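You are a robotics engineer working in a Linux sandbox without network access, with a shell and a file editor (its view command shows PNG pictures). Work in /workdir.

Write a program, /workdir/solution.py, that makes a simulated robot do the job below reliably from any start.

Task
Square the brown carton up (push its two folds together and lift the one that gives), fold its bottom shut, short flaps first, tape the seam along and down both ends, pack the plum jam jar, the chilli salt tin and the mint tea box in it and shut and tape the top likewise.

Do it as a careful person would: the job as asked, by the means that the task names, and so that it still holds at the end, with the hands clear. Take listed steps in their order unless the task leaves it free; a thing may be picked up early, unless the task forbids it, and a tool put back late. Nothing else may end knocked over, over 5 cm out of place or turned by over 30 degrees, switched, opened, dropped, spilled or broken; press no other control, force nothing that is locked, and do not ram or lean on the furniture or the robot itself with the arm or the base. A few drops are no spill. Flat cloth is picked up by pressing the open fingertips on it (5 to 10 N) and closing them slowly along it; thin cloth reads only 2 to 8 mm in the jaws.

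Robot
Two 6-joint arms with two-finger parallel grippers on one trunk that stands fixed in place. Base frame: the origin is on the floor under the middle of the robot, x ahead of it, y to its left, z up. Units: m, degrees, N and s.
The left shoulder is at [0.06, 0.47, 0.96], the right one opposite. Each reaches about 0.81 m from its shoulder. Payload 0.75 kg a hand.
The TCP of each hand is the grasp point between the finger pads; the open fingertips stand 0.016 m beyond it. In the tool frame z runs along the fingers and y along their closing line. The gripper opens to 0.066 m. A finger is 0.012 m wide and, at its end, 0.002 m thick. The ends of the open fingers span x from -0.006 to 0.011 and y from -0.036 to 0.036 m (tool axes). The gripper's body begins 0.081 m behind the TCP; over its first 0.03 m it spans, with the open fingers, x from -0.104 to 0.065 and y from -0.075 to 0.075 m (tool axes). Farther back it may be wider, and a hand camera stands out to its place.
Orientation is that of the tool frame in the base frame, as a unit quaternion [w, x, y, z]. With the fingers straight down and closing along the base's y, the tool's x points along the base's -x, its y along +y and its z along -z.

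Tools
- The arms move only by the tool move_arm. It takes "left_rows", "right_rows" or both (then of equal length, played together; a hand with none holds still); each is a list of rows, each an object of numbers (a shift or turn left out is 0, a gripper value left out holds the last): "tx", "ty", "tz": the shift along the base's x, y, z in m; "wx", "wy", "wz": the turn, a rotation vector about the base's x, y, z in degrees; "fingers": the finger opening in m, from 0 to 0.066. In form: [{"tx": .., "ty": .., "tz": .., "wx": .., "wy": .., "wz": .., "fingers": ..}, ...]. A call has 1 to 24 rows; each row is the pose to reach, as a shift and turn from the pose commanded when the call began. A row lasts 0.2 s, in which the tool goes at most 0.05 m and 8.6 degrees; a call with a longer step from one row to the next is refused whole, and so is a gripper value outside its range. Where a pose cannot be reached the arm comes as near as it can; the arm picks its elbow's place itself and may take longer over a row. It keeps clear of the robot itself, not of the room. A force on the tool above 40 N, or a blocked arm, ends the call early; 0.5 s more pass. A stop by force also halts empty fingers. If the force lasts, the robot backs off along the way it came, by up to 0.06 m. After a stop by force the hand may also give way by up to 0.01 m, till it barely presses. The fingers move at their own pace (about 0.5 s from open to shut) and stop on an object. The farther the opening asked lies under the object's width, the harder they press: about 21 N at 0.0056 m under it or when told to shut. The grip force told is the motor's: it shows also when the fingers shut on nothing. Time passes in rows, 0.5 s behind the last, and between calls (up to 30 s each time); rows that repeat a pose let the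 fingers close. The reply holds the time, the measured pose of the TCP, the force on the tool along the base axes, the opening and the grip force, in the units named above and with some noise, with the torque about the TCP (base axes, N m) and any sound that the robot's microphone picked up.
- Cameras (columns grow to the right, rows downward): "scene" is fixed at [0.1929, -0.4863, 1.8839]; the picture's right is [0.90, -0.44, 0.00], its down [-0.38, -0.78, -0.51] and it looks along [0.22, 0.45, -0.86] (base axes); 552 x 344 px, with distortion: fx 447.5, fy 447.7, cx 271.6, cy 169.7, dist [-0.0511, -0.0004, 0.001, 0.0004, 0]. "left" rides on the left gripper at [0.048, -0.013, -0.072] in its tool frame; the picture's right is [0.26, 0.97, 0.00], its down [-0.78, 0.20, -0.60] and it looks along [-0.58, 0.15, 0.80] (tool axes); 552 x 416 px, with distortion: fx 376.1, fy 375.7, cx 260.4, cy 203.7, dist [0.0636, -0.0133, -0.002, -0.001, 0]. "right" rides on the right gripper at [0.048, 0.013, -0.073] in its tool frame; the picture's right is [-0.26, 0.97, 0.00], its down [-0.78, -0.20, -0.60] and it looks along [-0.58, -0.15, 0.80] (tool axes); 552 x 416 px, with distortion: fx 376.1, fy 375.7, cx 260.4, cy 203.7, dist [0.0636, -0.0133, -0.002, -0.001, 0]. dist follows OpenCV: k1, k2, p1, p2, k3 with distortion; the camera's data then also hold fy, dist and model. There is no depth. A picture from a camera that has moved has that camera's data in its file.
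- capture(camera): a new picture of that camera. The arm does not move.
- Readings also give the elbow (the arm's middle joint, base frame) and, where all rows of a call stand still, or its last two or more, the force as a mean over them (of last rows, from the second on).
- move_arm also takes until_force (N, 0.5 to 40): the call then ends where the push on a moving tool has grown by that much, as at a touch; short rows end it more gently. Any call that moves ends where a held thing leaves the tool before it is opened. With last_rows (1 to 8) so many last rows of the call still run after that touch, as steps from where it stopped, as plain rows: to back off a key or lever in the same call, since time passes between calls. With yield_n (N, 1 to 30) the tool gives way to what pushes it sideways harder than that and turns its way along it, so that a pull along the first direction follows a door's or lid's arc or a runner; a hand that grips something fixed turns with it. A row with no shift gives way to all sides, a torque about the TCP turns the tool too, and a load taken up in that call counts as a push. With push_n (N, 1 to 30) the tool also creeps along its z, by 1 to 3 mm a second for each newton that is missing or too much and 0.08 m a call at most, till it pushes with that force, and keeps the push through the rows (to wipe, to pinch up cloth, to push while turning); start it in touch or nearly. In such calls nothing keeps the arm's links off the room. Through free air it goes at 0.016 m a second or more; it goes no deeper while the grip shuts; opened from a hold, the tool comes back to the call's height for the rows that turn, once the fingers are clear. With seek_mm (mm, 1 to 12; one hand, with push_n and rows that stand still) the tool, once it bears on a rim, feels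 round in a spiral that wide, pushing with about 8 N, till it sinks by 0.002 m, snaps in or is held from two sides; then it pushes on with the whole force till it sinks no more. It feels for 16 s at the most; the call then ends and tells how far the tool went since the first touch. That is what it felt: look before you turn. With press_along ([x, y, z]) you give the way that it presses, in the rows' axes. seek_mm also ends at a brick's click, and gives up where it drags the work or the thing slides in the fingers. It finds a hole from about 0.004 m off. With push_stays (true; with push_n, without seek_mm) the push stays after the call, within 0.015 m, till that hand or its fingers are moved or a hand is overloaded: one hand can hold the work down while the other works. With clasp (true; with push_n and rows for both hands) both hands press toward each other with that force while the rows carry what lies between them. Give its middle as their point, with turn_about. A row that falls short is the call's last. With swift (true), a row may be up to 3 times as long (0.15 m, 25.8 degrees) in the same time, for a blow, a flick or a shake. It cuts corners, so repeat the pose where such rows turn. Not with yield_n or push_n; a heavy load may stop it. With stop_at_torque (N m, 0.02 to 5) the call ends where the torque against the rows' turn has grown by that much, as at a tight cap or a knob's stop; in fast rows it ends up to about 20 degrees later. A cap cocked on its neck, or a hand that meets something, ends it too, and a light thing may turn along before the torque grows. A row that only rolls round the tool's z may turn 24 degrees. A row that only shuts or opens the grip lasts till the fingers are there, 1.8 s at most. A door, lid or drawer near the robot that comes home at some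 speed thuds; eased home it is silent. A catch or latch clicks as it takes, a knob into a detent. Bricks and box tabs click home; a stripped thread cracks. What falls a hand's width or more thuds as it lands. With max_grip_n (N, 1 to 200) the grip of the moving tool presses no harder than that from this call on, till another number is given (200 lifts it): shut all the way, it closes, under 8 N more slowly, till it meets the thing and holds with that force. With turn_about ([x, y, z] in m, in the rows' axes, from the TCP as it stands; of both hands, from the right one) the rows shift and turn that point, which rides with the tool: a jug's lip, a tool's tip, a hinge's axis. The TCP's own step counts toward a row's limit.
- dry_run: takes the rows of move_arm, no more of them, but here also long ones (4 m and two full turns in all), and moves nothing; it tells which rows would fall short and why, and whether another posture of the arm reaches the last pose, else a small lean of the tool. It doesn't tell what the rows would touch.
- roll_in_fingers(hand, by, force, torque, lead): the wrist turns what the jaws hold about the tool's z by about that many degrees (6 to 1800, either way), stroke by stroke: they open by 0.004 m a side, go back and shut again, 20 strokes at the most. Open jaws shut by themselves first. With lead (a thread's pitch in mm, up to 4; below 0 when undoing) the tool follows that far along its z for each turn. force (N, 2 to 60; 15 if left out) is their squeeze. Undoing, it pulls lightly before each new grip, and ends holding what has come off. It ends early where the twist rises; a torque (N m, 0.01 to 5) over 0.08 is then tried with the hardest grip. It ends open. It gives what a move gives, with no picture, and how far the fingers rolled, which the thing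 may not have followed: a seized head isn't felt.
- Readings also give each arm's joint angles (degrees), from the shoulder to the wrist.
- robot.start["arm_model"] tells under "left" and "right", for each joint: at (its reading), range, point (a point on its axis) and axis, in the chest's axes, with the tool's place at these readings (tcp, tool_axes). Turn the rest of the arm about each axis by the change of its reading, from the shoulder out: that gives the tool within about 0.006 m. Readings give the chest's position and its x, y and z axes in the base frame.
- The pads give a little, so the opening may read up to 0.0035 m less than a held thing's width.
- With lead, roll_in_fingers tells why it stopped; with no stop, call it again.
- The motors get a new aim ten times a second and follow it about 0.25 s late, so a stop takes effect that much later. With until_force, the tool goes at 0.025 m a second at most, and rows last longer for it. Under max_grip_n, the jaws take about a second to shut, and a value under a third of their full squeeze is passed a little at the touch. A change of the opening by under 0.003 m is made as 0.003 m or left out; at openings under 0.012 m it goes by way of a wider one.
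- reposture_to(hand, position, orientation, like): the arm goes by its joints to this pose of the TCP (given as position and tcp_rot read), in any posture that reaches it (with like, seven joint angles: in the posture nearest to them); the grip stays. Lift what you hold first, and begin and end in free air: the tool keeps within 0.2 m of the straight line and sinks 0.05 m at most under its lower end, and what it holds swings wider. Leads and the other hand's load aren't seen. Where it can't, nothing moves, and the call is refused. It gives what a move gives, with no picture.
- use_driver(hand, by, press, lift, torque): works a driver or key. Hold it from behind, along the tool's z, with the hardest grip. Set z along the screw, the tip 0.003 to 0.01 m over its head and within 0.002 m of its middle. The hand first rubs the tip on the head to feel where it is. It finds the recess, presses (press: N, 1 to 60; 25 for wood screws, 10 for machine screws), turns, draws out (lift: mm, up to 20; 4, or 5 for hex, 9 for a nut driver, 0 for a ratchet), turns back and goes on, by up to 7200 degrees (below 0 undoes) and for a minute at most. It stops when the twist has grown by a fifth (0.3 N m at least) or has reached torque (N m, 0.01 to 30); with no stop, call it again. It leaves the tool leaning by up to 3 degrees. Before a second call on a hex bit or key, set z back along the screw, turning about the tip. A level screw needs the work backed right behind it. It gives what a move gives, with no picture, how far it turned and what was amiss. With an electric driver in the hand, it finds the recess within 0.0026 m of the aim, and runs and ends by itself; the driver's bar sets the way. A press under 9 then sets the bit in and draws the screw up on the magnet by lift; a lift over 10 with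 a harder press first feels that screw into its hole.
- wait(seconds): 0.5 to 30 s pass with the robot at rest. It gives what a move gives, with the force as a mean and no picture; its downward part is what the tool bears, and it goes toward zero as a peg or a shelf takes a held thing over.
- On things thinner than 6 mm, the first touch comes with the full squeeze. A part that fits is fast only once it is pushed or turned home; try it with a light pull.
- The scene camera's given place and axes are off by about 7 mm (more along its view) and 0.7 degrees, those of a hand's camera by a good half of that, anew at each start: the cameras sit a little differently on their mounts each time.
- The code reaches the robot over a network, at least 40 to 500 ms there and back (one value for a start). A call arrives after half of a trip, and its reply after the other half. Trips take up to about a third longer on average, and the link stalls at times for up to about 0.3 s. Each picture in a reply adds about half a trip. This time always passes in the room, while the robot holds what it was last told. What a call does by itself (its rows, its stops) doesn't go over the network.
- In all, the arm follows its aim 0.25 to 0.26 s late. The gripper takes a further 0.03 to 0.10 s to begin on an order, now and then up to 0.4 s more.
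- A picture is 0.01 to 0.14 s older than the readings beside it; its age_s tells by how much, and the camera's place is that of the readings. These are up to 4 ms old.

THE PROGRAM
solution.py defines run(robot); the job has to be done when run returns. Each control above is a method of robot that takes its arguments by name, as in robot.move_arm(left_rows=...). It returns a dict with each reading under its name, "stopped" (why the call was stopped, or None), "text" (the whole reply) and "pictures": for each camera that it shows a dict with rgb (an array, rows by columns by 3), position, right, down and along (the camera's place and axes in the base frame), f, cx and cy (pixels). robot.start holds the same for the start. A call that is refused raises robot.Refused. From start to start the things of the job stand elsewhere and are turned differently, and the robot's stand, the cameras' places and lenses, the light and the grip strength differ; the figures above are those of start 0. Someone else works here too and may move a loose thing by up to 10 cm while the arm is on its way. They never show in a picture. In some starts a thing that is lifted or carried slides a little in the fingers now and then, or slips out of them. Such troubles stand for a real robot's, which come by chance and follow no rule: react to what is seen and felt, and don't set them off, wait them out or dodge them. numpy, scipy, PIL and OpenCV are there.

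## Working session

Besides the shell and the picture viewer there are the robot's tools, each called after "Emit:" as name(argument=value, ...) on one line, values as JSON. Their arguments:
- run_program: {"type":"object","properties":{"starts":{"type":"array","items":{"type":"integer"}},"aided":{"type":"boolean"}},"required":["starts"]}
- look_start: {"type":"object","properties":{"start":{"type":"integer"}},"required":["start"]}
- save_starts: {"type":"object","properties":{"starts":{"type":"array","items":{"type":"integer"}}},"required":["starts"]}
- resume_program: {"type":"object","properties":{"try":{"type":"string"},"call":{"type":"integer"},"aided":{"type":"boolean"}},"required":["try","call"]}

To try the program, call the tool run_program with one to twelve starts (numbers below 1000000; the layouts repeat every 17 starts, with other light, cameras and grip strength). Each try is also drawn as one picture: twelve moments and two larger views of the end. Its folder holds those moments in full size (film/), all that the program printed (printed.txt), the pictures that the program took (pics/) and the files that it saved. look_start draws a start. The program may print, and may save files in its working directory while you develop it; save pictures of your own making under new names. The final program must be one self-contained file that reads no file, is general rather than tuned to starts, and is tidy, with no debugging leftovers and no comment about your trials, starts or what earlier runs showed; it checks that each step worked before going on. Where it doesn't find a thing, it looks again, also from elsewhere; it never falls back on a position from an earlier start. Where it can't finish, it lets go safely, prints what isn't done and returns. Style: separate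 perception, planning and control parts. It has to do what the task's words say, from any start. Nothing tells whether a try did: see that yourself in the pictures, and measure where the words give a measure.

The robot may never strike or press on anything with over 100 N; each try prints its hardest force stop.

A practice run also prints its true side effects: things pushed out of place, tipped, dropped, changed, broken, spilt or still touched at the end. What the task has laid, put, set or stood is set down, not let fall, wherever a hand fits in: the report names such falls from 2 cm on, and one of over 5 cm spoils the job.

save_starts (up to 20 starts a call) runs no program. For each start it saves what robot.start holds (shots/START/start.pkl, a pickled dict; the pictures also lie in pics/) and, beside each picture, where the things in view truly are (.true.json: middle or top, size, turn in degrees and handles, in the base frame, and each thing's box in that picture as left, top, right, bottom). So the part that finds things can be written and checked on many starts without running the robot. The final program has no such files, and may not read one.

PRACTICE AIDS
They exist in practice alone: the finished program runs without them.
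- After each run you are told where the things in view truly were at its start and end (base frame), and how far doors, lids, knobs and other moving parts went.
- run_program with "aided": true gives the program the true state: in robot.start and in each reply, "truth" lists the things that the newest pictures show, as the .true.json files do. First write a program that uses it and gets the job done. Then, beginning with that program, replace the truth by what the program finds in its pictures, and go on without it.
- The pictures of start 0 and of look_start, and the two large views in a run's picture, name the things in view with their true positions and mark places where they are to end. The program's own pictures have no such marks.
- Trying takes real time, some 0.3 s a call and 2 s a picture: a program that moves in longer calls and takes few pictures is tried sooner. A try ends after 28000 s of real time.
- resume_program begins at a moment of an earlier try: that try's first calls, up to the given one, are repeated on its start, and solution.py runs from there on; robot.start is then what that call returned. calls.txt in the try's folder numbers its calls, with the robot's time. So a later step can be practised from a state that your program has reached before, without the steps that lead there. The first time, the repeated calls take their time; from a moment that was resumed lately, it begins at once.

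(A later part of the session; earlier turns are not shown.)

```bash
cd /workdir; cat src/f_job.py
```

```text
# ======================================================================================
# The job
# ======================================================================================

SURE = 0.5                              # share of its edges that confirms a thing
NEARBY, ANYWHERE = 0.02, 0.12           # how far from its last place a thing is looked for
SHUT = (90, 90, 90, 90)


def require(condition, otherwise):
    if not condition:
        raise Trouble(otherwise)


class Bench:
    """Keeps track of the things on the table, and brings the hands to them."""

    def __init__(self, robot):
        self.arms = Arms(robot)
        self.eyes = Eyes(robot, self.arms)
        self.cartons = []               # what the carton may be like, the likeliest first
        self.gun, self.hold = None, None
        self.things = {}                # those that still stand outside

    @property
    def carton(self):
        return self.cartons[0]

    def expect(self, carton):
        self.cartons = [carton, self.carton]

    def obstacles(self, but=None):
        if self.gun is None:
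            return [CLUTTER, LEAFLET]
        things = [self.carton, *self.things.values()] + ([] if self.hold else [self.gun])
        return [LEAFLET] + [box for thing in things if thing is not but for box in thing.boxes()]

    def travel(self, targets, but=None):
        self.arms.travel(targets, self.obstacles(but))

    def step_aside(self, *hands):
        self.travel({hand: ASIDE for hand in hands})

    def locate(self, name, find, guesses, hands, spare):
        """Looks near the first guess, then widely round all of them, then again with spare hands from above."""
        for attempt in range(2):
            views = self.eyes.views(hands)
            found, share = find(views, guesses[0], NEARBY)
            if share < SURE + 0.1:
                found, share = best_fit([(found, share)] + [find(views, guess, ANYWHERE) for guess in guesses])
            if share > SURE:
                return found
            if attempt or not spare:
                raise Trouble(f"the {name} is not to be seen")
            self.step_aside(*spare)
            hands = spare[:1]
            self.travel({hands[0]: overlooking(hands[0], guesses[0].centre)})

    def see_carton(self, hands=(LEFT, RIGHT), spare=()):
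        carton = self.locate("carton", find_carton, self.cartons, hands, spare)
        self.cartons = [carton if carton.attitude == "flat" else replace(carton, play=np.minimum(carton.play, 8))]

    def see_gun(self, hands=(LEFT,), spare=(LEFT,)):
        self.gun = self.locate("tape gun", lambda views, gun, radius: find_gun(views, gun, radius, 8 + 320 * radius),
                               [self.gun], hands, spare)

    def see_thing(self, item, hands=(RIGHT,)):
        self.things[item] = self.locate(item.name, find_standing, [self.things[item]], hands, (RIGHT,))

    def approach(self, hover, look):
        """Goes to the poses that hover() gives and looks from there, till the thing is where they expect it."""
        for _ in range(4):
            self.travel(hover())
            look()
            if all(np.linalg.norm(reachable(hand, pose).p - self.arms.goal(hand).p) < 0.015
                   for hand, pose in hover().items()):
                return
        raise Trouble("a thing does not stay where it is")

    def approach_carton(self, hover):
        attitude = self.carton.attitude

        def look():
            self.see_carton()
            require(self.carton.attitude == attitude, "the carton does not lie as it did")

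        self.approach(lambda: hover(self.carton), look)

    def survey(self):
        """Finds all things, and learns the errors of the arms and cameras from views of the flat carton."""
        self.gun = None
        self.travel(both(lambda hand: PARKED))
        for hand in SIDE:
            self.arms.reposture(hand, PARKED)
        flat, share = find_flat([self.eyes.view(SCENE)])
        if share < SURE:
            self.travel({LEFT: overlooking(LEFT, vec(0.4, 0.05, TABLE))})
            flat, share = find_flat(self.eyes.views([LEFT]))
        require(share > SURE, "the flat carton is not to be seen")
        views = []
        for hand in SIDE:
            for q in calibration_postures(hand, flat):
                self.travel({hand: q})
                views.append(self.eyes.view(hand))
            self.travel({hand: PARKED})
        scene = self.eyes.view(SCENE)
        again, share = fit_pose([scene], flat_shape, flat)
        require(share > SURE and np.linalg.norm(again.centre - flat.centre) < 0.003, "the carton has been moved")
        self.eyes.errors, flat = calibrate(scene, views, again)
        for hand in SIDE:
            self.arms.set_errors(hand, self.eyes.errors[hand][6:12], self.eyes.errors[hand][12:] / 1000)
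        self.cartons = [flat]
        self.things = {item: self.locate(item.name, lambda views, thing, _: find_standing(views, thing, 0.33),
                                         [Standing(vec(0.45, -0.27, TRAY + item.height), 0, item)], (), (RIGHT,))
                       for item in ITEMS}
        self.gun = self.locate("tape gun", lambda views, gun, _: find_gun(views, gun, 0.28, 60),
                               [Gun(vec(0.58, 0.32, GUN_HEIGHT), 0)], (), (LEFT,))


class Job(Bench):
    """The steps of the job. Each looks first at what is left to do, so that it can be tried again."""

    def __init__(self, robot):
        super().__init__(robot)
        self.gun_home, self.slots, self.carried = None, None, None
        self.across = 0.0               # sideways correction of the roller

    # ---- The tape gun ----

    def take_gun(self):
        arms = self.arms
        self.approach(lambda: {LEFT: gun_hover(gun_grasp(self.gun))}, self.see_gun)
        self.gun_home = self.gun_home or self.gun
        grasp = gun_grasp(self.gun)
        arms.move(LEFT, shifted(grasp, 0.045 * Z))
        arms.settle(LEFT)
        arms.move(LEFT, grasp, speed=0.012)
        arms.settle(LEFT)
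        arms.grip([LEFT], 0.0, max_grip_n=200)
        require(0.016 < arms.width(LEFT) < 0.028, "the fingers have missed the tape gun's handle")
        self.hold = Hold()
        arms.carry(LEFT, gun_load(self.hold))
        arms.shift({LEFT: 0.08 * Z}, speed=0.008)
        arms.shift({LEFT: 0.12 * Z}, speed=0.02)
        self.check_gun()

    def check_gun(self):
        require(self.arms.width(LEFT) > 0.016, "the tape gun has left the hand")
        hold, share = find_hold(self.eyes.views([LEFT], loads=False), self.arms.pose(LEFT), self.hold)
        if share > SURE:
            self.hold = hold
            self.arms.carry(LEFT, gun_load(hold))

    def put_gun(self, place):
        """Lays the gun down nose first; it swings back in the fingers as the handle sinks."""
        arms, skew = self.arms, wrap(heading(gun_grasp(place).R[:, 0]) - place.yaw)
        middle = place.point(-0.14, 0.05, 0)
        place = Gun(middle + rz(skew) @ (place.centre - middle), place.yaw + skew)
        end = gun_grasp(place)._replace(opening=0.0)
        self.travel({LEFT: shifted(end, place.axes @ vec(0.02, 0, 0.16))})
        arms.move(LEFT, shifted(end, place.axes @ vec(0.02, 0, 0.11)))
        arms.settle(LEFT)
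        arms.move(LEFT, shifted(end, place.axes @ vec(0.008, 0, 0.05)), speed=0.008)
        arms.carry(LEFT, NO_LOAD._replace(weight=2.0))
        arms.move(LEFT, end, speed=0.006)
        arms.carry(LEFT, NO_LOAD)
        arms.move(LEFT, end)
        arms.grip([LEFT], 0.05)
        self.gun, self.hold = place, None
        arms.shift({LEFT: 0.05 * Z}, speed=0.012)
        arms.move(LEFT, gun_hover(gun_grasp(place)))
        self.see_gun()

    # ---- Squaring the carton up and standing it bottom up ----

    def lay_out(self):
        """Drags the flat carton to where there is room to square it."""
        arms = self.arms
        for _ in range(5):
            place, crowded = squaring_place(self.carton, self.gun, self.things.values())
            if crowded and np.linalg.norm(self.gun.centre - GUN_REST.centre) > 0.03:
                self.take_gun()
                self.put_gun(GUN_REST)
                continue
            if np.abs(self.carton.centre - place.centre).max() < 0.013 and abs(wrap(self.carton.yaw)) < 5:
                return
            self.approach_carton(lambda flat: raised(dragging(drag_stroke(flat, place))[0], 0.05))
            stroke = drag_stroke(self.carton, place)
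            steps, press = dragging(stroke), both(lambda hand: -4 * Z)
            arms.follow([raised(steps[0], 0.008)])
            arms.follow(steps[:1], speed=0.005, push=press)
            self.expect(stroke[-1])
            arms.follow(steps[1:], speed=0.01, push=press)
            arms.shift(both(lambda hand: 0.005 * Z))
            arms.shift(both(lambda hand: 0.05 * Z))
            self.see_carton(spare=(LEFT, RIGHT))
        raise Trouble("the flat carton does not follow the fingers")

    def feel_table(self, flat):
        """Sets both hands' fingertips on the table beside the flat carton, which tells their true height."""
        arms = self.arms
        step = {LEFT: pinning(flat, 0.018, 0.001), RIGHT: shifted(hooking(flat, 2), flat.axes @ vec(0, -0.016, -0.001))}
        arms.follow([raised(step, 0.014)])
        arms.settle(LEFT, RIGHT)
        arms.follow([step], speed=0.005, push=both(lambda hand: -5 * Z))
        for hand in SIDE:
            arms.arm[hand].base = arms.arm[hand].base + arms.lack(hand)[2] * Z
        arms.follow([{LEFT: pinning(flat, 0.012, 0.0075), RIGHT: step[RIGHT]}], speed=0.005)
        arms.settle(LEFT)

    def pin(self, flat):
        """Slides the left fingertips against the upper layer's edge and presses the lower layer down."""
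        arms = self.arms
        for height in (0.0075, 0.009, 0.006):
            arms.move(LEFT, pinning(flat, 0.012, height), speed=0.005)
            arms.settle(LEFT)
            arms.move(LEFT, pinning(flat, -0.003, height), speed=0.004)
            arms.move(LEFT, pinning(flat, -0.003, 0.0045), push=-7 * Z)
            if abs(arms.lack(LEFT)[2]) < 0.002:
                return
            arms.move(LEFT, pinning(flat, -0.003, 0.014))
        raise Trouble("the left fingertips find no hold on the flat carton's lower layer")

    def square_up(self):
        arms = self.arms
        self.see_carton((), (LEFT, RIGHT))
        if self.carton.attitude == "flat":
            self.lay_out()
            self.approach_carton(lambda flat: raised({LEFT: pinning(flat, 0.018, 0), RIGHT: hooking(flat, 2)}, 0.06))
            flat = self.carton
            require(abs(flat.centre[0] - 0.47) < 0.025 and abs(flat.yaw) < 10, "the flat carton has been moved")
            self.feel_table(flat)
            self.pin(flat)
            arms.move(RIGHT, hooking(flat, 2), speed=0.004, push=hook_push(flat, 0))
            flat = replace(flat, centre=flat.centre - arms.lack(RIGHT)[1] * Y)
            self.expect(opened(flat, 90))
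            for start, end in zip((2, 8, 15, 30, 60), (8, 15, 30, 60, 90)):
                arms.move(RIGHT, *(hooking(flat, angle) for angle in np.linspace(start, end, 4)),
                          speed=0.007, push=hook_push(flat, end))
            arms.move(RIGHT, *(hooking(flat, angle) for angle in np.linspace(90, 135, 8)), speed=0.01, push=vec(0, 1, -3))
            arms.wait(13)
            arms.shift({LEFT: 0.005 * Z})
            arms.move(LEFT, pinning(flat, 0.016, 0.012), pinning(flat, 0.03, 0.08), speed=0.012)
            arms.move(RIGHT, *(hooking(flat, angle) for angle in np.linspace(135, 78, 8)), speed=0.012)
            arms.shift({RIGHT: vec(0, -0.02, 0.04)})
            self.see_carton(spare=(LEFT, RIGHT))
        require(self.carton.attitude == "lying" and abs(self.carton.shear) < 12, "the carton has not opened square")

    def stand_up(self):
        arms = self.arms
        self.see_carton(spare=(LEFT, RIGHT))
        if self.carton.attitude == "lying":
            self.approach_carton(lambda carton: pinching(carton, 0, 0.05, 0.04))
            arms.follow([pinching(self.carton, 0, 0.05)], speed=0.015)
            arms.grip(SIDE, 0.0, max_grip_n=200)
            steps, stood = standing_up(self.carton)
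            self.expect(stood)
            arms.follow(steps, speed=0.025)
            arms.follow([pinching(stood, 90, 0.0)], speed=0.008)
            arms.grip(SIDE, 0.04)
            arms.follow([pinching_from_above(stood, 0.04), raised(pinching_from_above(stood, 0.04), 0.04)])
            self.see_carton(spare=(LEFT, RIGHT))
        require(self.carton.attitude == "bottom up", "the carton does not stand")
        self.bring_to_work()

    def bring_to_work(self):
        """Carries the standing carton by its upright flaps to the work place."""
        arms = self.arms
        self.approach_carton(lambda carton: raised(pinching_from_above(carton, 0.04), 0.04))
        arms.follow([pinching_from_above(self.carton, 0.04)], speed=0.015)
        arms.grip(SIDE, 0.0, max_grip_n=200)
        steps = spinning(self.carton)
        self.expect(moved_to(self.carton, WORK, 1, self.carton.centre[2]))
        arms.follow(steps, speed=0.02)
        arms.grip(SIDE, 0.04)
        arms.shift(both(lambda hand: 0.04 * Z))
        self.see_carton(spare=(LEFT, RIGHT))
        require(self.at_work(), "the carton is not at the work place")

    def at_work(self):
        return np.linalg.norm((self.carton.centre - WORK.centre)[:2]) < 0.03 and abs(self.carton.yaw - WORK.yaw) < 10

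    # ---- Folding ----

    def fold_short_bottom(self):
        """Folds the short flaps so far in that they spring back to about level."""
        arms = self.arms
        self.approach_carton(lambda carton: raised(overfolding(carton, 0, 0.025), 0.04))
        carton = self.carton
        arms.follow([overfolding(carton, 0, 0.014)])
        self.cartons = [replace(carton, upper=(88, 88, 0, 0), play=(40, 40, 8, 8))]
        arms.follow([overfolding(carton, angle) for angle in np.linspace(0, 170, 12)], speed=0.02)
        arms.wait(6)
        arms.follow([overfolding(carton, angle) for angle in np.linspace(170, 70, 6)], speed=0.02)
        arms.follow([raised(overfolding(carton, 50), 0.07)])
        self.see_carton(spare=(LEFT, RIGHT))
        require(min(self.carton.upper[:2]) > 65, "the short flaps do not stay down")

    def long_hover(self, carton, hand):
        return folding_long(carton, hand, min(carton.upper[LONG_FLAP[hand]], 40), 0.026)

    def shut_bottom(self):
        """Folds the long flaps from both sides at once, since the empty carton would slide."""
        arms = self.arms
        if max(self.carton.upper[2:]) < 25 and min(self.carton.upper[:2]) < 65:
            self.fold_short_bottom()
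        self.approach_carton(lambda carton: both(lambda hand: shifted(self.long_hover(carton, hand), 0.04 * Z)))
        carton = self.carton
        arms.follow([both(lambda hand: self.long_hover(carton, hand))])
        arms.settle(LEFT, RIGHT)
        start = min(*carton.upper[2:], 40)
        self.cartons = [replace(carton, upper=(90, 90, 50, 50), play=(0, 0, 48, 48))]
        arms.follow([both(lambda hand: folding_long(carton, hand, angle)) for angle in np.linspace(start, 60, 6)],
                    speed=0.012)
        arms.follow([{LEFT: folding_long(carton, LEFT, 90, radius=0.052), RIGHT: barring(carton, -0.012, 0.02, -0.012)}],
                    speed=0.008, push={LEFT: -7 * Z, RIGHT: -4 * Z})
        self.lay_bar(carton)

    def shut_top(self):
        """The right hand holds the short flaps down till the inner long flap covers them."""
        arms = self.arms
        straddle = max(self.carton.upper[2:]) < 25
        if straddle:
            self.tuck_short_top()
        carton = self.carton
        start = min(carton.upper[INNER], 40)
        self.travel({LEFT: shifted(self.long_hover(carton, LEFT), 0.03 * Z)})
        arms.move(LEFT, self.long_hover(carton, LEFT))
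        arms.settle(LEFT)
        arms.move(LEFT, *(folding_long(carton, LEFT, angle, radius=np.interp(angle, [30, 60], [0.06, 0.04]))
                          for angle in np.linspace(start, 75, 9)), speed=0.012, push=-2 * Z)
        self.cartons = [replace(carton, upper=(90, 90, 50, carton.upper[OUTER]), play=(0, 0, 48, 48))]
        if straddle:
            arms.shift({RIGHT: carton.axes @ vec(0.012, -0.004, 0.04)}, speed=0.012)
            arms.move(RIGHT, shifted(arms.goal(RIGHT), carton.axes @ vec(0.04, -0.04, 0.075))._replace(opening=0.0))
        arms.move(LEFT, *(folding_long(carton, LEFT, angle, radius=0.052) for angle in (80, 90)), speed=0.012, push=-7 * Z)
        self.travel({RIGHT: shifted(self.long_hover(carton, RIGHT), 0.05 * Z)})
        arms.move(RIGHT, self.long_hover(carton, RIGHT))
        arms.settle(RIGHT)
        arms.move(RIGHT, *(folding_long(carton, RIGHT, angle)
                           for angle in np.linspace(min(carton.upper[OUTER], 40), 60, 7)), speed=0.012)
        arms.move(RIGHT, barring(carton, -0.012, 0.02, -0.012), speed=0.008, push=-4 * Z)
        self.lay_bar(carton)

    def tuck_short_top(self):
        arms = self.arms

        def hover(carton):
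            return tucking(carton, min(*carton.upper[:2], 40), 0.02)

        self.approach_carton(lambda carton: raised(hover(carton), 0.045))
        carton = self.carton
        arms.follow([hover(carton)])
        arms.settle(LEFT, RIGHT)
        self.cartons = [replace(carton, upper=(60, 60, *carton.upper[2:]), play=(48, 48, 8, 8))]
        arms.follow([tucking(carton, angle) for angle in np.linspace(min(*carton.upper[:2], 40), 104, 10)],
                    speed=0.012, push=both(lambda hand: -2 * Z))
        arms.follow([{LEFT: tucking(carton, 104, radius=0.04, along=-0.005)[LEFT], RIGHT: straddling(carton, 0.004)}],
                    speed=0.008, push={LEFT: -5 * Z, RIGHT: -3 * Z})
        arms.move(RIGHT, straddling(carton, 0.014), speed=0.005, push=-9 * Z)
        arms.shift({LEFT: carton.axes @ vec(0, 0.03, 0.03)})
        arms.shift({LEFT: carton.axes @ vec(0, 0.04, 0.07)})

    def lay_bar(self, carton):
        """The right fingers take over both long flaps, and the left hand leaves."""
        arms = self.arms
        arms.move(RIGHT, barring(carton, -0.012), speed=0.008, push=carton.axes @ vec(-3, 0, -9))
        arms.shift({LEFT: 0.012 * Z})
        arms.shift({LEFT: carton.axes @ vec(-0.06, 0.03, 0.08)})
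        arms.move(RIGHT, barring(carton, -0.012), push=-13 * Z)
        require(abs(arms.lack(RIGHT)[2]) < 0.012, "the long flaps do not go down")
        others, self.cartons = self.cartons, [replace(carton, upper=SHUT, play=(0, 0, 0, 0))]
        try:
            self.see_carton((LEFT,))
        except Trouble:
            self.cartons = others
            raise

    # ---- Taping ----

    def roll(self, stations, ahead=0.0, down=0.0, **options):
        """Takes the roller through (along, height, lean) stations, pushing ahead and down with so many newtons."""
        self.arms.move(LEFT, *(rolling(self.hold, self.carton, *station, self.across) for station in stations),
                       push=self.carton.axes @ vec(0, ahead, -down), **{"speed": 0.006, "turn": 4, **options})

    def roller(self):
        """How far along the seam, and how high above the top, the roller is."""
        hand = self.arms.pose(LEFT)
        point = hand.p + hand.R @ self.hold.roller
        return (point - self.carton.centre) @ self.carton.axes[:, 1], point[2] - self.carton.top

    def tape_near_end(self):
        """Sticks the tape's end to the near wall and rolls up round the edge."""
        arms = self.arms
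        self.travel({LEFT: rolling(self.hold, self.carton, -0.16, 0.04, 0)})
        self.check_gun()
        for force in (5, 6.5, 8):
            self.roll([(-0.155, 0.02, 0), (-0.135, -0.05, 0)], speed=0.025)
            arms.settle(LEFT)
            arms.heard = ""
            self.roll([(-WALL, -0.05, 0)], force)
            self.roll([(-WALL, -0.008, 0)], force, -1)
            self.roll([(-WALL, 0.002, 0)], 3, -2)
            self.roll([(-WALL, 0.021, 0)], 0, -2)
            if "rip" in arms.heard:
                break
        else:
            raise Trouble("the tape does not stick to the end wall")
        self.roll([(-0.104, 0.019, 0)], 2)
        self.roll([(-0.098, ROLLER, 0), (-0.088, ROLLER, 0)], 2, 8)
        require(self.roller()[0] > -0.104 and self.roller()[1] > 0.005, "the roller has not come onto the top")

    def tape_seam(self):
        """The right fingers make way for the roller, and come back behind it."""
        arms, carton = self.arms, self.carton
        arms.shift({RIGHT: 0.008 * Z})
        arms.move(RIGHT, barring(carton, -0.02, 0.04, 0.035), barring(carton, -0.055, 0.045, 0.06), speed=0.02)
        self.roll([(0, ROLLER, 10), (0.04, ROLLER, 16), (0.075, ROLLER, 22)], 2, 8, speed=0.008)
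        arms.move(RIGHT, barring(carton, -0.055, 0.02), speed=0.025)
        arms.move(RIGHT, barring(carton, -0.055), speed=0.008, push=-13 * Z)
        self.roll([(0.1, ROLLER, 28)], 2, 7)

    def tape_far_end(self):
        """Rolls round the far edge and down the wall, then tips the blade onto the tape."""
        arms = self.arms
        self.roll([(0.112, ROLLER, 35)], 2, 4)
        self.roll([(0.122, 0.008, 43), (0.128, 0.0, 52), (0.128, -0.008, 60)], 1, 1)
        for _ in range(3):
            along, height = self.roller()
            if along > WALL and height < -0.002:
                break
            arms.settle(LEFT)
        arms.heard = ""
        self.roll([(WALL, -0.008, 60)], -4.5)
        self.roll([(WALL, -0.048, 60)], -4.5, 1)
        for lean in (52, 44, 37, 30, 22):
            if "snap" in arms.heard:
                break
            self.roll([(WALL, -0.05, lean)], -3, turn=3)
        cut = "snap" in arms.heard
        self.roll([(0.15, -0.05, 35)], speed=0.008)
        self.roll([(0.165, 0.04, 30)], speed=0.015)
        require(cut or "snap" in arms.heard, "the tape is not cut")

    def tape(self, rest):
        self.take_gun()
        self.tape_near_end()
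        self.tape_seam()
        self.tape_far_end()
        self.arms.shift({RIGHT: 0.008 * Z})
        self.arms.shift({RIGHT: 0.06 * Z})
        self.put_gun(rest or self.gun_home)
        self.check_tape()

    def check_tape(self):
        carton = self.carton
        self.travel(both(lambda hand: inspecting(hand, carton)))
        self.see_carton()

    def close_bottom(self):
        self.shut_bottom()
        self.tape(GUN_REST)

    def close_top(self):
        self.shut_top()
        self.tape(None)

    # ---- Turning over and packing ----

    def turn_over(self):
        arms = self.arms
        self.see_carton(spare=(LEFT, RIGHT))
        if self.carton.attitude == "bottom up":
            self.step_aside(RIGHT)
            middle, yaw, _, slope = turning_over(self.carton)[0]
            hover = clasping(middle + 0.13 * Z, yaw, 0, slope, 0.04)
            arms.reposture(RIGHT, arms.posture(RIGHT, hover[RIGHT], flipped=True))
            self.travel({LEFT: hover[LEFT]})
            self.see_carton()
            stages = turning_over(self.carton)
            arms.follow([clasping(*stages[0], 0.016)])
            arms.settle(LEFT, RIGHT)
            self.expect(Carton(vec(*WORK.centre[:2], MIDDLE_HEIGHT["upright"]), WORK.yaw, "upright", -self.carton.shear,
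                               lower=SHUT, play=(8, 8, 8, 8)))
            for stage in stages:
                arms.follow([clasping(*stage, 0.001)], speed=0.008, turn=5,
                            push=both(lambda hand: -6 * SIDE[hand] * rz(stage[1]) @ Y))
            middle, yaw, turned, slope = stages[-1]
            arms.follow([clasping(middle, yaw, turned, slope, 0.012)], speed=0.005)
            arms.follow([clasping(middle + 0.065 * Z, yaw, turned, -25, 0.025),
                         clasping(middle + 0.17 * Z, yaw, turned, -30, 0.05)])
            arms.reposture(RIGHT, ASIDE)
            self.see_carton(spare=(LEFT, RIGHT))
        require(self.carton.attitude == "upright", "the carton has not turned over")

    def spread_flaps(self):
        """Bends the top flaps outwards, to make room for the hand."""
        arms = self.arms
        for walls in (SHORT_FLAP, LONG_FLAP):
            self.approach_carton(lambda carton: raised(spreading(carton, walls, 17), 0.06))
            carton = self.carton
            arms.follow([spreading(carton, walls, 17)])
            self.cartons = [replace(carton, upper=tuple(-24 if wall in walls.values() else carton.upper[wall] for wall in range(4)),
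                                    play=(24, 24, 24, 24))]
            arms.follow([spreading(carton, walls, angle) for angle in np.linspace(0, -65, 5)], speed=0.01)
            arms.follow([spreading(carton, walls, angle) for angle in np.linspace(-40, 0, 4)], speed=0.015)
            arms.shift(both(lambda hand: 0.06 * Z))
        self.step_aside(LEFT, RIGHT)
        self.see_carton((), (LEFT, RIGHT))
        require(max(self.carton.upper) < -8, "the top flaps do not stay spread")

    def pack(self, item):
        arms = self.arms
        self.slots = self.slots or share_slots(self.things.values())
        slot = self.slots[item]

        def grasp():
            thing = self.things[item]
            return thing_grasp(thing, slot.tilt, self.obstacles(but=thing))

        self.see_thing(item, ())
        self.approach(lambda: {RIGHT: shifted(grasp()[0], (0.116 - item.height) * Z)}, lambda: self.see_thing(item))
        pose, yaw = grasp()
        arms.move(RIGHT, shifted(pose, 0.035 * Z))
        arms.settle(RIGHT)
        arms.move(RIGHT, pose, speed=0.012)
        arms.grip([RIGHT], 0.0, max_grip_n=item.grip)
        require(0.044 < arms.width(RIGHT) < 0.056, f"the fingers have missed the {item.name}")
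        thing = self.things.pop(item)
        self.carried = thing
        arms.carry(RIGHT, thing_load(thing, pose))
        arms.shift({RIGHT: 0.08 * Z}, speed=0.015)

        def placing(height):
            turn = rz(self.carton.yaw + 90 - yaw)
            point = in_slot(self.carton, item, slot).centre + turn @ (pose.p - thing.centre)
            return Pose(point + height * Z, turn @ pose.R, 0.0)

        self.approach(lambda: {RIGHT: placing(0.17)}, lambda: self.see_carton((RIGHT,)))
        arms.move(RIGHT, placing(0.075), speed=0.025)
        arms.settle(RIGHT)
        arms.move(RIGHT, placing(0.012), speed=0.012)
        arms.carry(RIGHT, NO_LOAD)
        arms.move(RIGHT, placing(-0.001), speed=0.005)
        arms.grip([RIGHT], OPEN)
        self.carried = None
        arms.shift({RIGHT: 0.055 * Z}, speed=0.015)
        packed, share = find_standing([self.eyes.view(RIGHT)], in_slot(self.carton, item, slot), NEARBY)
        arms.move(RIGHT, placing(0.17)._replace(opening=OPEN))
        require(share > SURE, f"the {item.name} is not to be seen in the carton")

    def finish(self):
        self.travel(both(lambda hand: PARKED))

    def steps(self):
        return [("finding the things", self.survey),
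                ("squaring the carton up", self.square_up),
                ("standing it bottom up", self.stand_up),
                ("shutting and taping its bottom", self.close_bottom),
                ("turning it over", self.turn_over),
                ("spreading its top flaps", self.spread_flaps),
                *((f"packing the {item.name}", lambda item=item: self.pack(item)) for item in ITEMS),
                ("shutting and taping its top", self.close_top),
                ("taking the hands away", self.finish)]

    def let_go(self):
        """Takes the hands off the carton and clear of it, and lays the gun down."""
        arms = self.arms
        if not self.hold and not self.carried:
            arms.grip(SIDE, 0.04)
        arms.shift(both(lambda hand: 0.01 * Z))
        for hand in SIDE:
            if arms.pose(hand).p[2] < 1.0:
                arms.shift({hand: (1.0 - arms.pose(hand).p[2]) * Z}, speed=0.02)
        for hand in SIDE:
            if not (hand == LEFT and self.hold):
                arms.reposture(hand, ASIDE)
        if self.hold:
            self.put_gun(GUN_REST)

    def attempt(self, name, step):
        for _ in range(3):
            try:
                step()
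                return True
            except (Trouble, self.arms.robot.Refused) as trouble:
                print(f"Trouble in {name}: {trouble}.")
            try:
                self.let_go()
            except (Trouble, self.arms.robot.Refused) as trouble:
                print(f"Trouble in letting go: {trouble}.")
        return False


def run(robot):
    job = Job(robot)
    steps = job.steps()
    while steps and job.attempt(*steps[0]):
        steps.pop(0)
    print("Not done: " + "; ".join(name for name, _ in steps) + "." if steps else "The job is done.")
```

```bash
cd /workdir; cat src/d_planning.py src/d_planning2.py
```

```text
# ======================================================================================
# Planning
# ======================================================================================

REACH = 0.598                                   # of the wrist from the shoulder, short of a straight arm
PARKED = vec(-45, -20, 112, 0, 88, -20)         # clear of the scene camera's view of the table
ASIDE = vec(0, -20, 112, 0, 88, 0)              # clear of its view of the carton
CLUTTER = Box(vec(0.5, 0, 0.78), np.eye(3), vec(0.3, 0.6, 0.04))      # whatever lies about at first
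LEAFLET = Box(vec(0.773, 0.03, 0.843), ry(25), vec(0.1, 0.26, 0.16))     # where it may stand, leaning back
WORK = Carton(vec(0.385, 0.018, MIDDLE_HEIGHT["bottom up"]), -40, "bottom up")
GUN_REST = Gun(vec(0.56, 0.42, GUN_HEIGHT), 8)

Load = namedtuple("Load", "weight centre contact parts")        # in tool axes
NO_LOAD = Load(0.0, 0 * Z, TIP * Z, ())
Body = namedtuple("Body", "q opening load")


def reachable(hand, pose):
    """The pose, leant towards the shoulder about the fingertips as far as the reach demands."""
    tip = pose.p + TIP * pose.R[:, 2]
    axis = unit(np.cross(pose.R[:, 2], tip - shoulder(hand)))
    for lean in np.arange(0, 25, 0.5):
        leant = at_tip(tip, from_rotvec(axis * lean) @ pose.R, pose.opening)
        if np.linalg.norm(leant.p - HAND * leant.R[:, 2] - shoulder(hand)) <= REACH:
            return leant
    raise OutOfReach(f"the {hand} arm cannot reach {np.round(pose.p, 3)}")


def sample_motion(start, steps, speed, turn):
    """Rows of (joint angles, opening) for each hand, in straight lines through steps of poses."""
    rows, q = [], dict(start)
    origin = {hand: forward(hand, q[hand]) for hand in q}
    for step in steps:
        count = 1 + int(max(max(np.linalg.norm(pose.p - origin[hand].p) / speed,
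                                np.linalg.norm(to_rotvec(pose.R @ origin[hand].R.T)) / turn)
                            for hand, pose in step.items()) - 1e-6)
        for index in range(1, count + 1):
            for hand, pose in step.items():
                q[hand] = nearest_posture(hand, reachable(hand, between(origin[hand], pose, index / count)), q[hand])
                if joint_margin(q[hand]) < 0:
                    raise OutOfReach(f"a joint of the {hand} arm would meet its limit")
            rows.append({hand: (q[hand], pose.opening) for hand, pose in step.items()})
        origin.update(step)
    return rows


def joint_line(hand, start, end):
    """Joint angles from start to end, in steps that the tool can make in a row."""
    way = [forward(hand, start + (end - start) * share).p for share in np.linspace(0, 1, 9)]
    turn = np.linalg.norm(np.abs(end - start) @ [[1, 0, 0], [0, 1, 0], [0, 1, 0], [0, 0, 1], [0, 1, 0], [0, 0, 1]])
    count = 1 + int(max(np.linalg.norm(np.diff(way, axis=0), axis=1).max() * 8 / 0.042, turn / 8))
    return [start + (end - start) * index / count for index in range(1, count + 1)]


def clearance(parts, boxes, other=None):
    """Least distance of an arm's parts from boxes and from a tree of the other arm's points."""
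    points = np.concatenate(parts)
    least = min(box_distance(points, box).min() for box in boxes)
    return least if other is None else min(least, other.query(points, distance_upper_bound=0.06)[0].min() - 0.012)


def body_points(hand, body):
    return np.concatenate(arm_parts(hand, body.q, body.opening, body.load.parts))


def find_route(hand, body, end, boxes, other):
    """Joint angles that lead an arm to an end, clear of the boxes and of the other arm; None if there are none."""
    @cache
    def room(*q):
        return clearance([body_points(hand, body._replace(q=q))], boxes, other)

    def ways_out(q):
        pose, ways = forward(hand, q), [[q]]
        for shift in (0.05 * Z, 0.11 * Z, 0.18 * Z, vec(-0.045, 0, 0.09), -0.07 * pose.R[:, 2]):
            try:
                rows = sample_motion({hand: q}, [{hand: shifted(pose, shift)}], 0.03, 7)
                ways.append([q] + [row[hand][0] for row in rows])
            except OutOfReach:
                pass
        ways += [way + joint_line(hand, way[-1], way[-1] - vec(0, lift, 0, 0, 0, 0))
                 for way in (ways[0], ways[-1]) for lift in (15, 32)]
        need = min(0.015, room(*q) - 0.003)
        return [way for way in ways if all(room(*angles) >= need for angles in way[1:])], need

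    if joint_margin(end) < 0 or room(*end) < -0.006:
        return None
    (outs, need_out), (ins, need_in) = ways_out(body.q), ways_out(end)
    options = [(out, joint_line(hand, out[-1], back[-1]), back) for out in outs for back in ins]
    options += [(out, joint_line(hand, out[-1], ASIDE) + joint_line(hand, ASIDE, back[-1]), back)
                for out in outs for back in ins]
    options.sort(key=lambda option: sum(map(len, option)))
    for wanted, (out, middle, back) in product((0.02, 0.011), options):
        growth = 0.004 * np.arange(len(middle))
        needs = np.minimum(wanted, np.minimum(need_out + growth, need_in + growth[::-1]))
        if all(room(*q) >= need for q, need in zip(middle, needs)):
            return out[1:] + middle + back[-2::-1]
    return None


def plan_travel(bodies, ends, boxes):
    """Lists of rows that take the arms to their ends: together where they keep apart, else one after the other."""
    def apart(row):
        left, right = (body_points(hand, bodies[hand]._replace(q=row[hand][0])) for hand in SIDE)
        return cKDTree(left).query(right, distance_upper_bound=0.025)[0].min() > 0.025

    for order in permutations(ends):
        now, routes = dict(bodies), {}
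        for hand in order:
            other = RIGHT if hand == LEFT else LEFT
            route = find_route(hand, now[hand], ends[hand], boxes, cKDTree(body_points(other, now[other])))
            if route is None:
                break
            routes[hand] = [(q, now[hand].opening) for q in route]
            now[hand] = now[hand]._replace(q=ends[hand])
        else:
            rows = [{hand: route[min(index, len(route) - 1)] for hand, route in routes.items()}
                    for index in range(max(map(len, routes.values())))]
            if len(routes) == 1 or all(map(apart, rows)):
                return [rows]
            return [[{hand: row} for row in route] for hand, route in routes.items()]
    raise OutOfReach(f"no free way for the {' and the '.join(ends)} arm")


def looking(hand, target, R, distance):
    """Pose whose camera sees a point between the open fingers."""
    side = SIDE[hand]
    return Pose(target - R @ (vec(0.048, -0.013 * side, -0.072) + distance * unit((-0.62, 0.13 * side, 0.78))), R, OPEN)


def calibration_postures(hand, flat, count=7):
    """Postures as unlike each other as can be from which a hand's camera sees the flat carton, in a short round."""
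    options = []
    for sway, pitch, roll, distance in product(range(-45, 46, 15), range(-50, 21, 14), range(-120, 121, 30),
                                               (0.27, 0.35)):
        R = rz(heading(flat.centre - shoulder(hand))) @ rx(sway) @ ry(pitch) @ rz(roll) @ DOWN
        pose = looking(hand, flat.point(0, 0.015, 0), R, distance)
        if pose.p[2] - flat.centre[2] < 0.7 * distance - 0.045:
            continue
        if np.linalg.norm(pose.p - HAND * R[:, 2] - shoulder(hand)) < REACH - 0.01:
            q = postures(hand, pose)[0]
            if (abs(q[3]) < 75 and 25 < q[4] < 112 and abs(q[5]) < 100
                    and clearance(arm_parts(hand, q, OPEN), ROOM + [LEAFLET]) > 0.04):
                options.append(q)
    if len(options) < count:
        raise Trouble(f"the {hand} hand cannot get a good view of the carton")
    options = np.array(options)
    scaled = options / vec(25, 25, 35, 45, 30, 70)
    chosen = [np.linalg.norm(scaled - scaled.mean(0), axis=1).argmax()]
    while len(chosen) < count:
        chosen.append(np.linalg.norm(scaled[:, None] - scaled[chosen], axis=2).min(1).argmax())
    return min(permutations(options[chosen]),
               key=lambda order: np.abs(np.diff([ASIDE, *order, ASIDE], axis=0)).max(1).sum())


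def both(value_of):
    return {hand: value_of(hand) for hand in SIDE}


def raised(step, height):
    return {hand: shifted(pose, height * Z) for hand, pose in step.items()}


def overlooking(hand, target):
    """A pose from which a hand's camera sees what lies round a point."""
    return reachable(hand, looking(hand, target, rz(heading(target - shoulder(hand))) @ ry(-5) @ DOWN, 0.33))


# ---- Squaring the carton up ----

def opened(flat, angle):
    """The carton that the flat one becomes when its near fold is lifted by that angle."""
    return Carton(flat.point(0, 0.075 - HALF_SHORT * cosd(angle), 0.002 + HALF_SHORT * sind(angle)), flat.yaw,
                  "lying", 90 - angle)


def drag_stroke(flat, place):
    """Poses of the flat carton in a stroke that takes it to its place, or as near as the hands can turn it."""
    turn = wrap(place.yaw - flat.yaw)
    strokes = 1 + int(abs(turn) / 46)
    end = place.centre if strokes == 1 else vec(0.4, *place.centre[1:])
    return [Flat(flat.centre + (end - flat.centre) * share, flat.yaw + turn / strokes * share)
            for share in np.linspace(0, 1, 7)]


def dragging(stroke):
    """Both hands' fingertips on the flat carton along a stroke."""
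    middle = (stroke[0].yaw + stroke[-1].yaw) / 2
    return [both(lambda hand: at_tip(flat.point(*rz(-middle) @ Y * 0.1 * SIDE[hand]) + 0.011 * Z,
                                     rx(-8 * SIDE[hand]) @ DOWN)) for flat in stroke]


def squaring_place(flat, gun, things):
    """Where the flat carton has room to be squared, and whether the gun would be in its way."""
    least = max(thing.centre[1] for thing in things) + 0.31
    gun_points = np.concatenate(GUN_PARTS) @ gun.axes.T + gun.centre
    most = min(0.07, gun_points[:, 1].min() - 0.26)
    place = Flat(vec(0.47, max(least, min(most, flat.centre[1])), TABLE), 0)
    first = drag_stroke(flat, place)
    boxes = [box for pose in (*first[1:], *drag_stroke(first[-1], place), opened(place, 135)) for box in pose.boxes()]
    return place, clearance([gun_points], boxes) < 0.012


def pinning(flat, short, height):
    """Left fingertips so far short of the upper layer's edge, beneath which the lower layer stands out a little."""
    return at_tip(flat.point(-0.1195 - short, 0.085, height), flat.axes @ ry(-45) @ frame(-Z, Y))


def hooking(flat, angle):
    """Right hand with its lower finger under the near fold, which it has lifted by that angle."""
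    tilt = np.interp(angle, [45, 100], [18, 45])
    fold = vec(-0.04, -0.03, 0.007) + rx(-angle) @ vec(0, -0.152, 0) - 0.002 * sind(angle) * Y
    under = rx(min(tilt - 5, 90 - angle)) @ Z * np.interp(angle, [30, 80], [0.0105, 0.02])
    return at_tip(flat.point(*(fold - under)), flat.axes @ rx(tilt) @ DOWN, 0.05, -1)


def hook_push(flat, angle):
    """Force that pushes the two folds together and keeps the finger under the near one."""
    return flat.axes @ vec(-0.3, 1, -0.6 * min(angle / 60, 1)) * np.interp(angle, [8, 30, 60], [5, 3, 2])


# ---- Standing it up and turning it over ----

def pinching(carton, tipped, opening, back=0.0):
    """Both hands at the short bottom flaps of a carton that is tipped so far from lying towards bottom up."""
    def pose(hand):
        R = carton.axes @ ry(tipped - 62) @ DOWN
        return Pose(carton.point(*ry(tipped) @ vec(-0.1095, HALF_LONG * SIDE[hand], 0)) - back * R[:, 2], R, opening)

    return both(pose)


def pinching_from_above(carton, opening):
    return {hand: pose._replace(R=carton.axes @ ry(-10 * SIDE[hand]) @ DOWN)
            for hand, pose in pinching(carton, 90, opening).items()}


def moved_to(carton, place, share, height):
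    """The carton so far on its way to a place, with its middle at that height."""
    centre = carton.centre + (place.centre - carton.centre) * share
    return replace(carton, centre=vec(*centre[:2], height), yaw=carton.yaw + wrap(place.yaw - carton.yaw) * share)


def standing_up(carton):
    """Steps that lift the lying carton, tip it and set it down bottom up, and the carton as it then stands."""
    lifted = replace(carton, centre=vec(0.45, min(carton.centre[1], 0.04), 0.885))
    stood = Carton(vec(0.345, 0, MIDDLE_HEIGHT["bottom up"]), 0, "bottom up", carton.shear)
    steps = [pinching(replace(carton, centre=carton.centre + 0.03 * Z), 0, 0.0)]
    steps += [pinching(moved_to(lifted, stood, share, 0.885 + 0.007 * sind(180 * share)), 90 * share, 0.0)
              for share in np.linspace(0, 1, 10)]
    return steps, stood


def spinning(carton):
    """Steps that carry the standing carton by its flaps to the work place."""
    low = MIDDLE_HEIGHT["bottom up"] - 0.001
    way = [(share, low + 0.011) for share in np.linspace(0, 1, 7)] + [(1, low)]
    return [pinching_from_above(moved_to(carton, WORK, *point), 0.0) for point in way]


def clasping(middle, yaw, turned, slope, gap):
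    """The hands on the end walls: the open left one turns the carton, the right one's tips are the pivot."""
    axes, up = rz(yaw), ry(-turned) @ Z
    fingers = -(cosd(slope) * Y + sind(slope) * up)
    left = axes @ frame(fingers, np.cross(fingers, ry(-turned) @ X))
    right = axes @ frame(cosd(48) * Y - sind(48) * ry(-20) @ Z, ry(-20) @ Z) @ rz(-90)
    return {LEFT: at_tip(middle + axes @ Y * (0.109 + gap + 0.004 * abs(sind(slope))), left, OPEN),
            RIGHT: at_tip(middle - axes @ Y * (0.111 + gap), right)}


def turning_over(carton):
    """(middle, yaw, turned, slope) at each stage of turning the clasped carton over and setting it down."""
    here, there, end = carton.centre * (1, 1, 0), vec(0.365, 0.03, 0), WORK.centre * (1, 1, 0)
    stages = [(here + 0.85 * Z, carton.yaw, 0, 30), (here + 0.862 * Z, carton.yaw, 0, 28), (there + 0.875 * Z, -28, 0, 10)]
    stages += [(there + height * Z, -28, turned, slope) for turned, slope, height in (
        (20, 5, 0.895), (45, 0, 0.9), (70, 0, 0.9), (90, 0, 0.9), (112, 0, 0.895), (135, 0, 0.89), (160, -3, 0.88),
        (180, -6, 0.85))]
    return stages + [(end + 0.825 * Z, WORK.yaw, 180, -17), (end + 0.805 * Z, WORK.yaw, 180, -22)]


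# ---- Folding flaps ----

SHORT_FLAP, LONG_FLAP = {LEFT: FAR, RIGHT: NEAR}, {LEFT: INNER, RIGHT: OUTER}


def overfolding(carton, angle, off=0.002):
    """Both hands on the short flaps of the empty carton, which they can fold far past level."""
    radius, lean = np.interp(angle, [110, 150], [0.05, 0.035]), np.interp(angle, [0, 90, 120, 170], [25, 18, 14, 0])
    return both(lambda hand: at_tip(carton.flap_point(SHORT_FLAP[hand], angle, radius, off, 0.008),
                                    carton.axes @ rx(-SIDE[hand] * lean) @ ry(-6) @ DOWN))


def spreading(carton, walls, angle):
    """Both hands on the inner faces of two opposite flaps."""
    if walls is SHORT_FLAP:
        turns, radius, off = {LEFT: ry(-10), RIGHT: ry(0)}, 0.055, -0.004
    else:
        turns, radius, off = {LEFT: ry(-18) @ rx(-5), RIGHT: rx(20) @ ry(8)}, 0.06, -0.007
    return both(lambda hand: at_tip(carton.flap_point(walls[hand], angle, radius, off), carton.axes @ turns[hand] @ DOWN))


def tucking(carton, angle, off=0.002, radius=0.052, along=0.012):
    """Both hands on the short flaps of the full carton: the left one shut, the right one with its nearer finger."""
    return {LEFT: at_tip(carton.flap_point(FAR, angle, radius, off + 0.002, along), carton.axes @ rx(-42) @ rz(-90) @ DOWN),
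            RIGHT: at_tip(carton.flap_point(NEAR, angle, radius, off, along), carton.axes @ rx(10) @ ry(3) @ DOWN, OPEN, -1)}


def straddling(carton, depth):
    """The open right hand with a finger on each short flap."""
    return at_tip(carton.point(0.026, 0.046, SHORT_CREASE - depth), carton.axes @ rx(10) @ ry(3) @ DOWN, OPEN, 1)


def folding_long(carton, hand, angle, off=0.005, radius=0.06):
    """A hand on its long flap; the two pass each other at the seam."""
    if hand == LEFT:
        turn, along = rx(-14) @ ry(-34), 0.025
    else:
        turn, along = rz(-12) @ ry(np.interp(angle, [0, 60], [35, 55])), -0.012
    return at_tip(carton.flap_point(LONG_FLAP[hand], angle, radius, off, along), carton.axes @ turn @ DOWN)


def barring(carton, along, height=0.0, across=-0.024):
    """The right fingers laid across the seam, which holds both long flaps down."""
    R = carton.axes @ rz(-12) @ ry(62) @ DOWN
    return at_tip(carton.point(across, along, carton.top - carton.centre[2] + height) + 0.003 * R[:, 0], R)


# ---- The tape gun ----

WALL = HALF_LONG + 0.002 + ROLLER               # from the carton's middle to the roller on an end wall


def gun_hover(grasp):
    return shifted(grasp, 0.11 * Z + 0.035 * unit(grasp.R[:, 0] * (1, 1, 0)))


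def gun_grasp(gun):
    """The left hand round the gun's handle, askew as far as its last joint demands and leant as the deck allows."""
    for skew, lean in product(sorted(range(-24, 25, 2), key=abs), (25, 20, 15, 10, 5)):
        grasp = Pose(gun.point(Hold.along, 0.033, -0.0025), rz(gun.yaw + skew) @ ry(-lean) @ DOWN @ rz(180), 0.05)
        way = np.array([postures(LEFT, reachable(LEFT, pose))[0]
                        for pose in (grasp, gun_hover(grasp), shifted(grasp, 0.2 * Z))])
        if (np.abs(way[:, 5]).max() < 168 and np.ptp(way[:, 5]) < 90
                and clearance(arm_parts(LEFT, way[0], grasp.opening), ROOM[1:]) > 0.012):
            return grasp
    raise OutOfReach("the left hand cannot take the tape gun")


def gun_load(hold, weight=4.0):
    return Load(weight, vec(0.05, 0, 0.06), hold.roller, [hold.roller + part @ hold.axes.T for part in GUN_PARTS])


def rolling(hold, carton, along, height, lean, across=0.0):
    """Left hand with the roller so far along the seam and above the top, and the gun leant ahead so far."""
    R = carton.axes @ rx(-lean) @ np.column_stack([-Z, -Y, -X]) @ hold.axes.T
    return Pose(carton.point(across, along, carton.top - carton.centre[2] + height) - R @ hold.roller, R, 0.0)


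def inspecting(hand, carton):
    """A pose from which a hand's camera sees its end wall of the shut carton, and the top."""
    side = SIDE[hand]
    R = carton.axes @ (rz(-55) if hand == LEFT else rz(90)) @ ry(-10) @ DOWN
    return reachable(hand, looking(hand, carton.point(0, side * 0.09, 0.03), R, 0.24))


# ---- Packing ----

Slot = namedtuple("Slot", "along floor tilt")
SLOTS = (Slot(-0.062, 0.748, -3), Slot(0.002, 0.7445, 12), Slot(0.066, 0.748, 25))
GRIP_DEPTH = 0.01                               # of the tool's centre point under a thing's top


def share_slots(things):
    """The farther off a thing stands, the more the hand leans to reach it, and the farther is its slot."""
    order = sorted(things, key=lambda thing: np.linalg.norm(thing.centre - shoulder(RIGHT)))
    return {thing.item: slot for thing, slot in zip(order, SLOTS)}


def thing_grasp(thing, tilt, others):
    """The right hand round a thing's top, turned so that the fingers miss its neighbours. Also gives that turn."""
    def pose(yaw):
        return reachable(RIGHT, Pose(thing.centre - GRIP_DEPTH * Z, rz(yaw) @ ry(-tilt) @ DOWN, OPEN))

    def merit(yaw):
        room = clearance(arm_parts(RIGHT, postures(RIGHT, pose(yaw))[0], OPEN)[:-2], ROOM[1:] + others)
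        return min(room, 0.012) - abs(yaw - 10) * 1e-5

    yaw = max(wrap(thing.yaw, 90) + vec(-90, 0, 90) if thing.item.square else range(-60, 91, 15), key=merit)
    return pose(yaw), yaw


def thing_load(thing, grasp):
    box, = thing.boxes()
    outline = box.centre + box_outline(-box.half, box.half, 0.014) @ box.axes.T
    return Load(1.0, 0.02 * Z, TIP * Z, [(outline - grasp.p) @ grasp.R])


def in_slot(carton, item, slot):
    return Standing(vec(*carton.point(0, slot.along, 0)[:2], slot.floor + item.height), carton.yaw, item)
```

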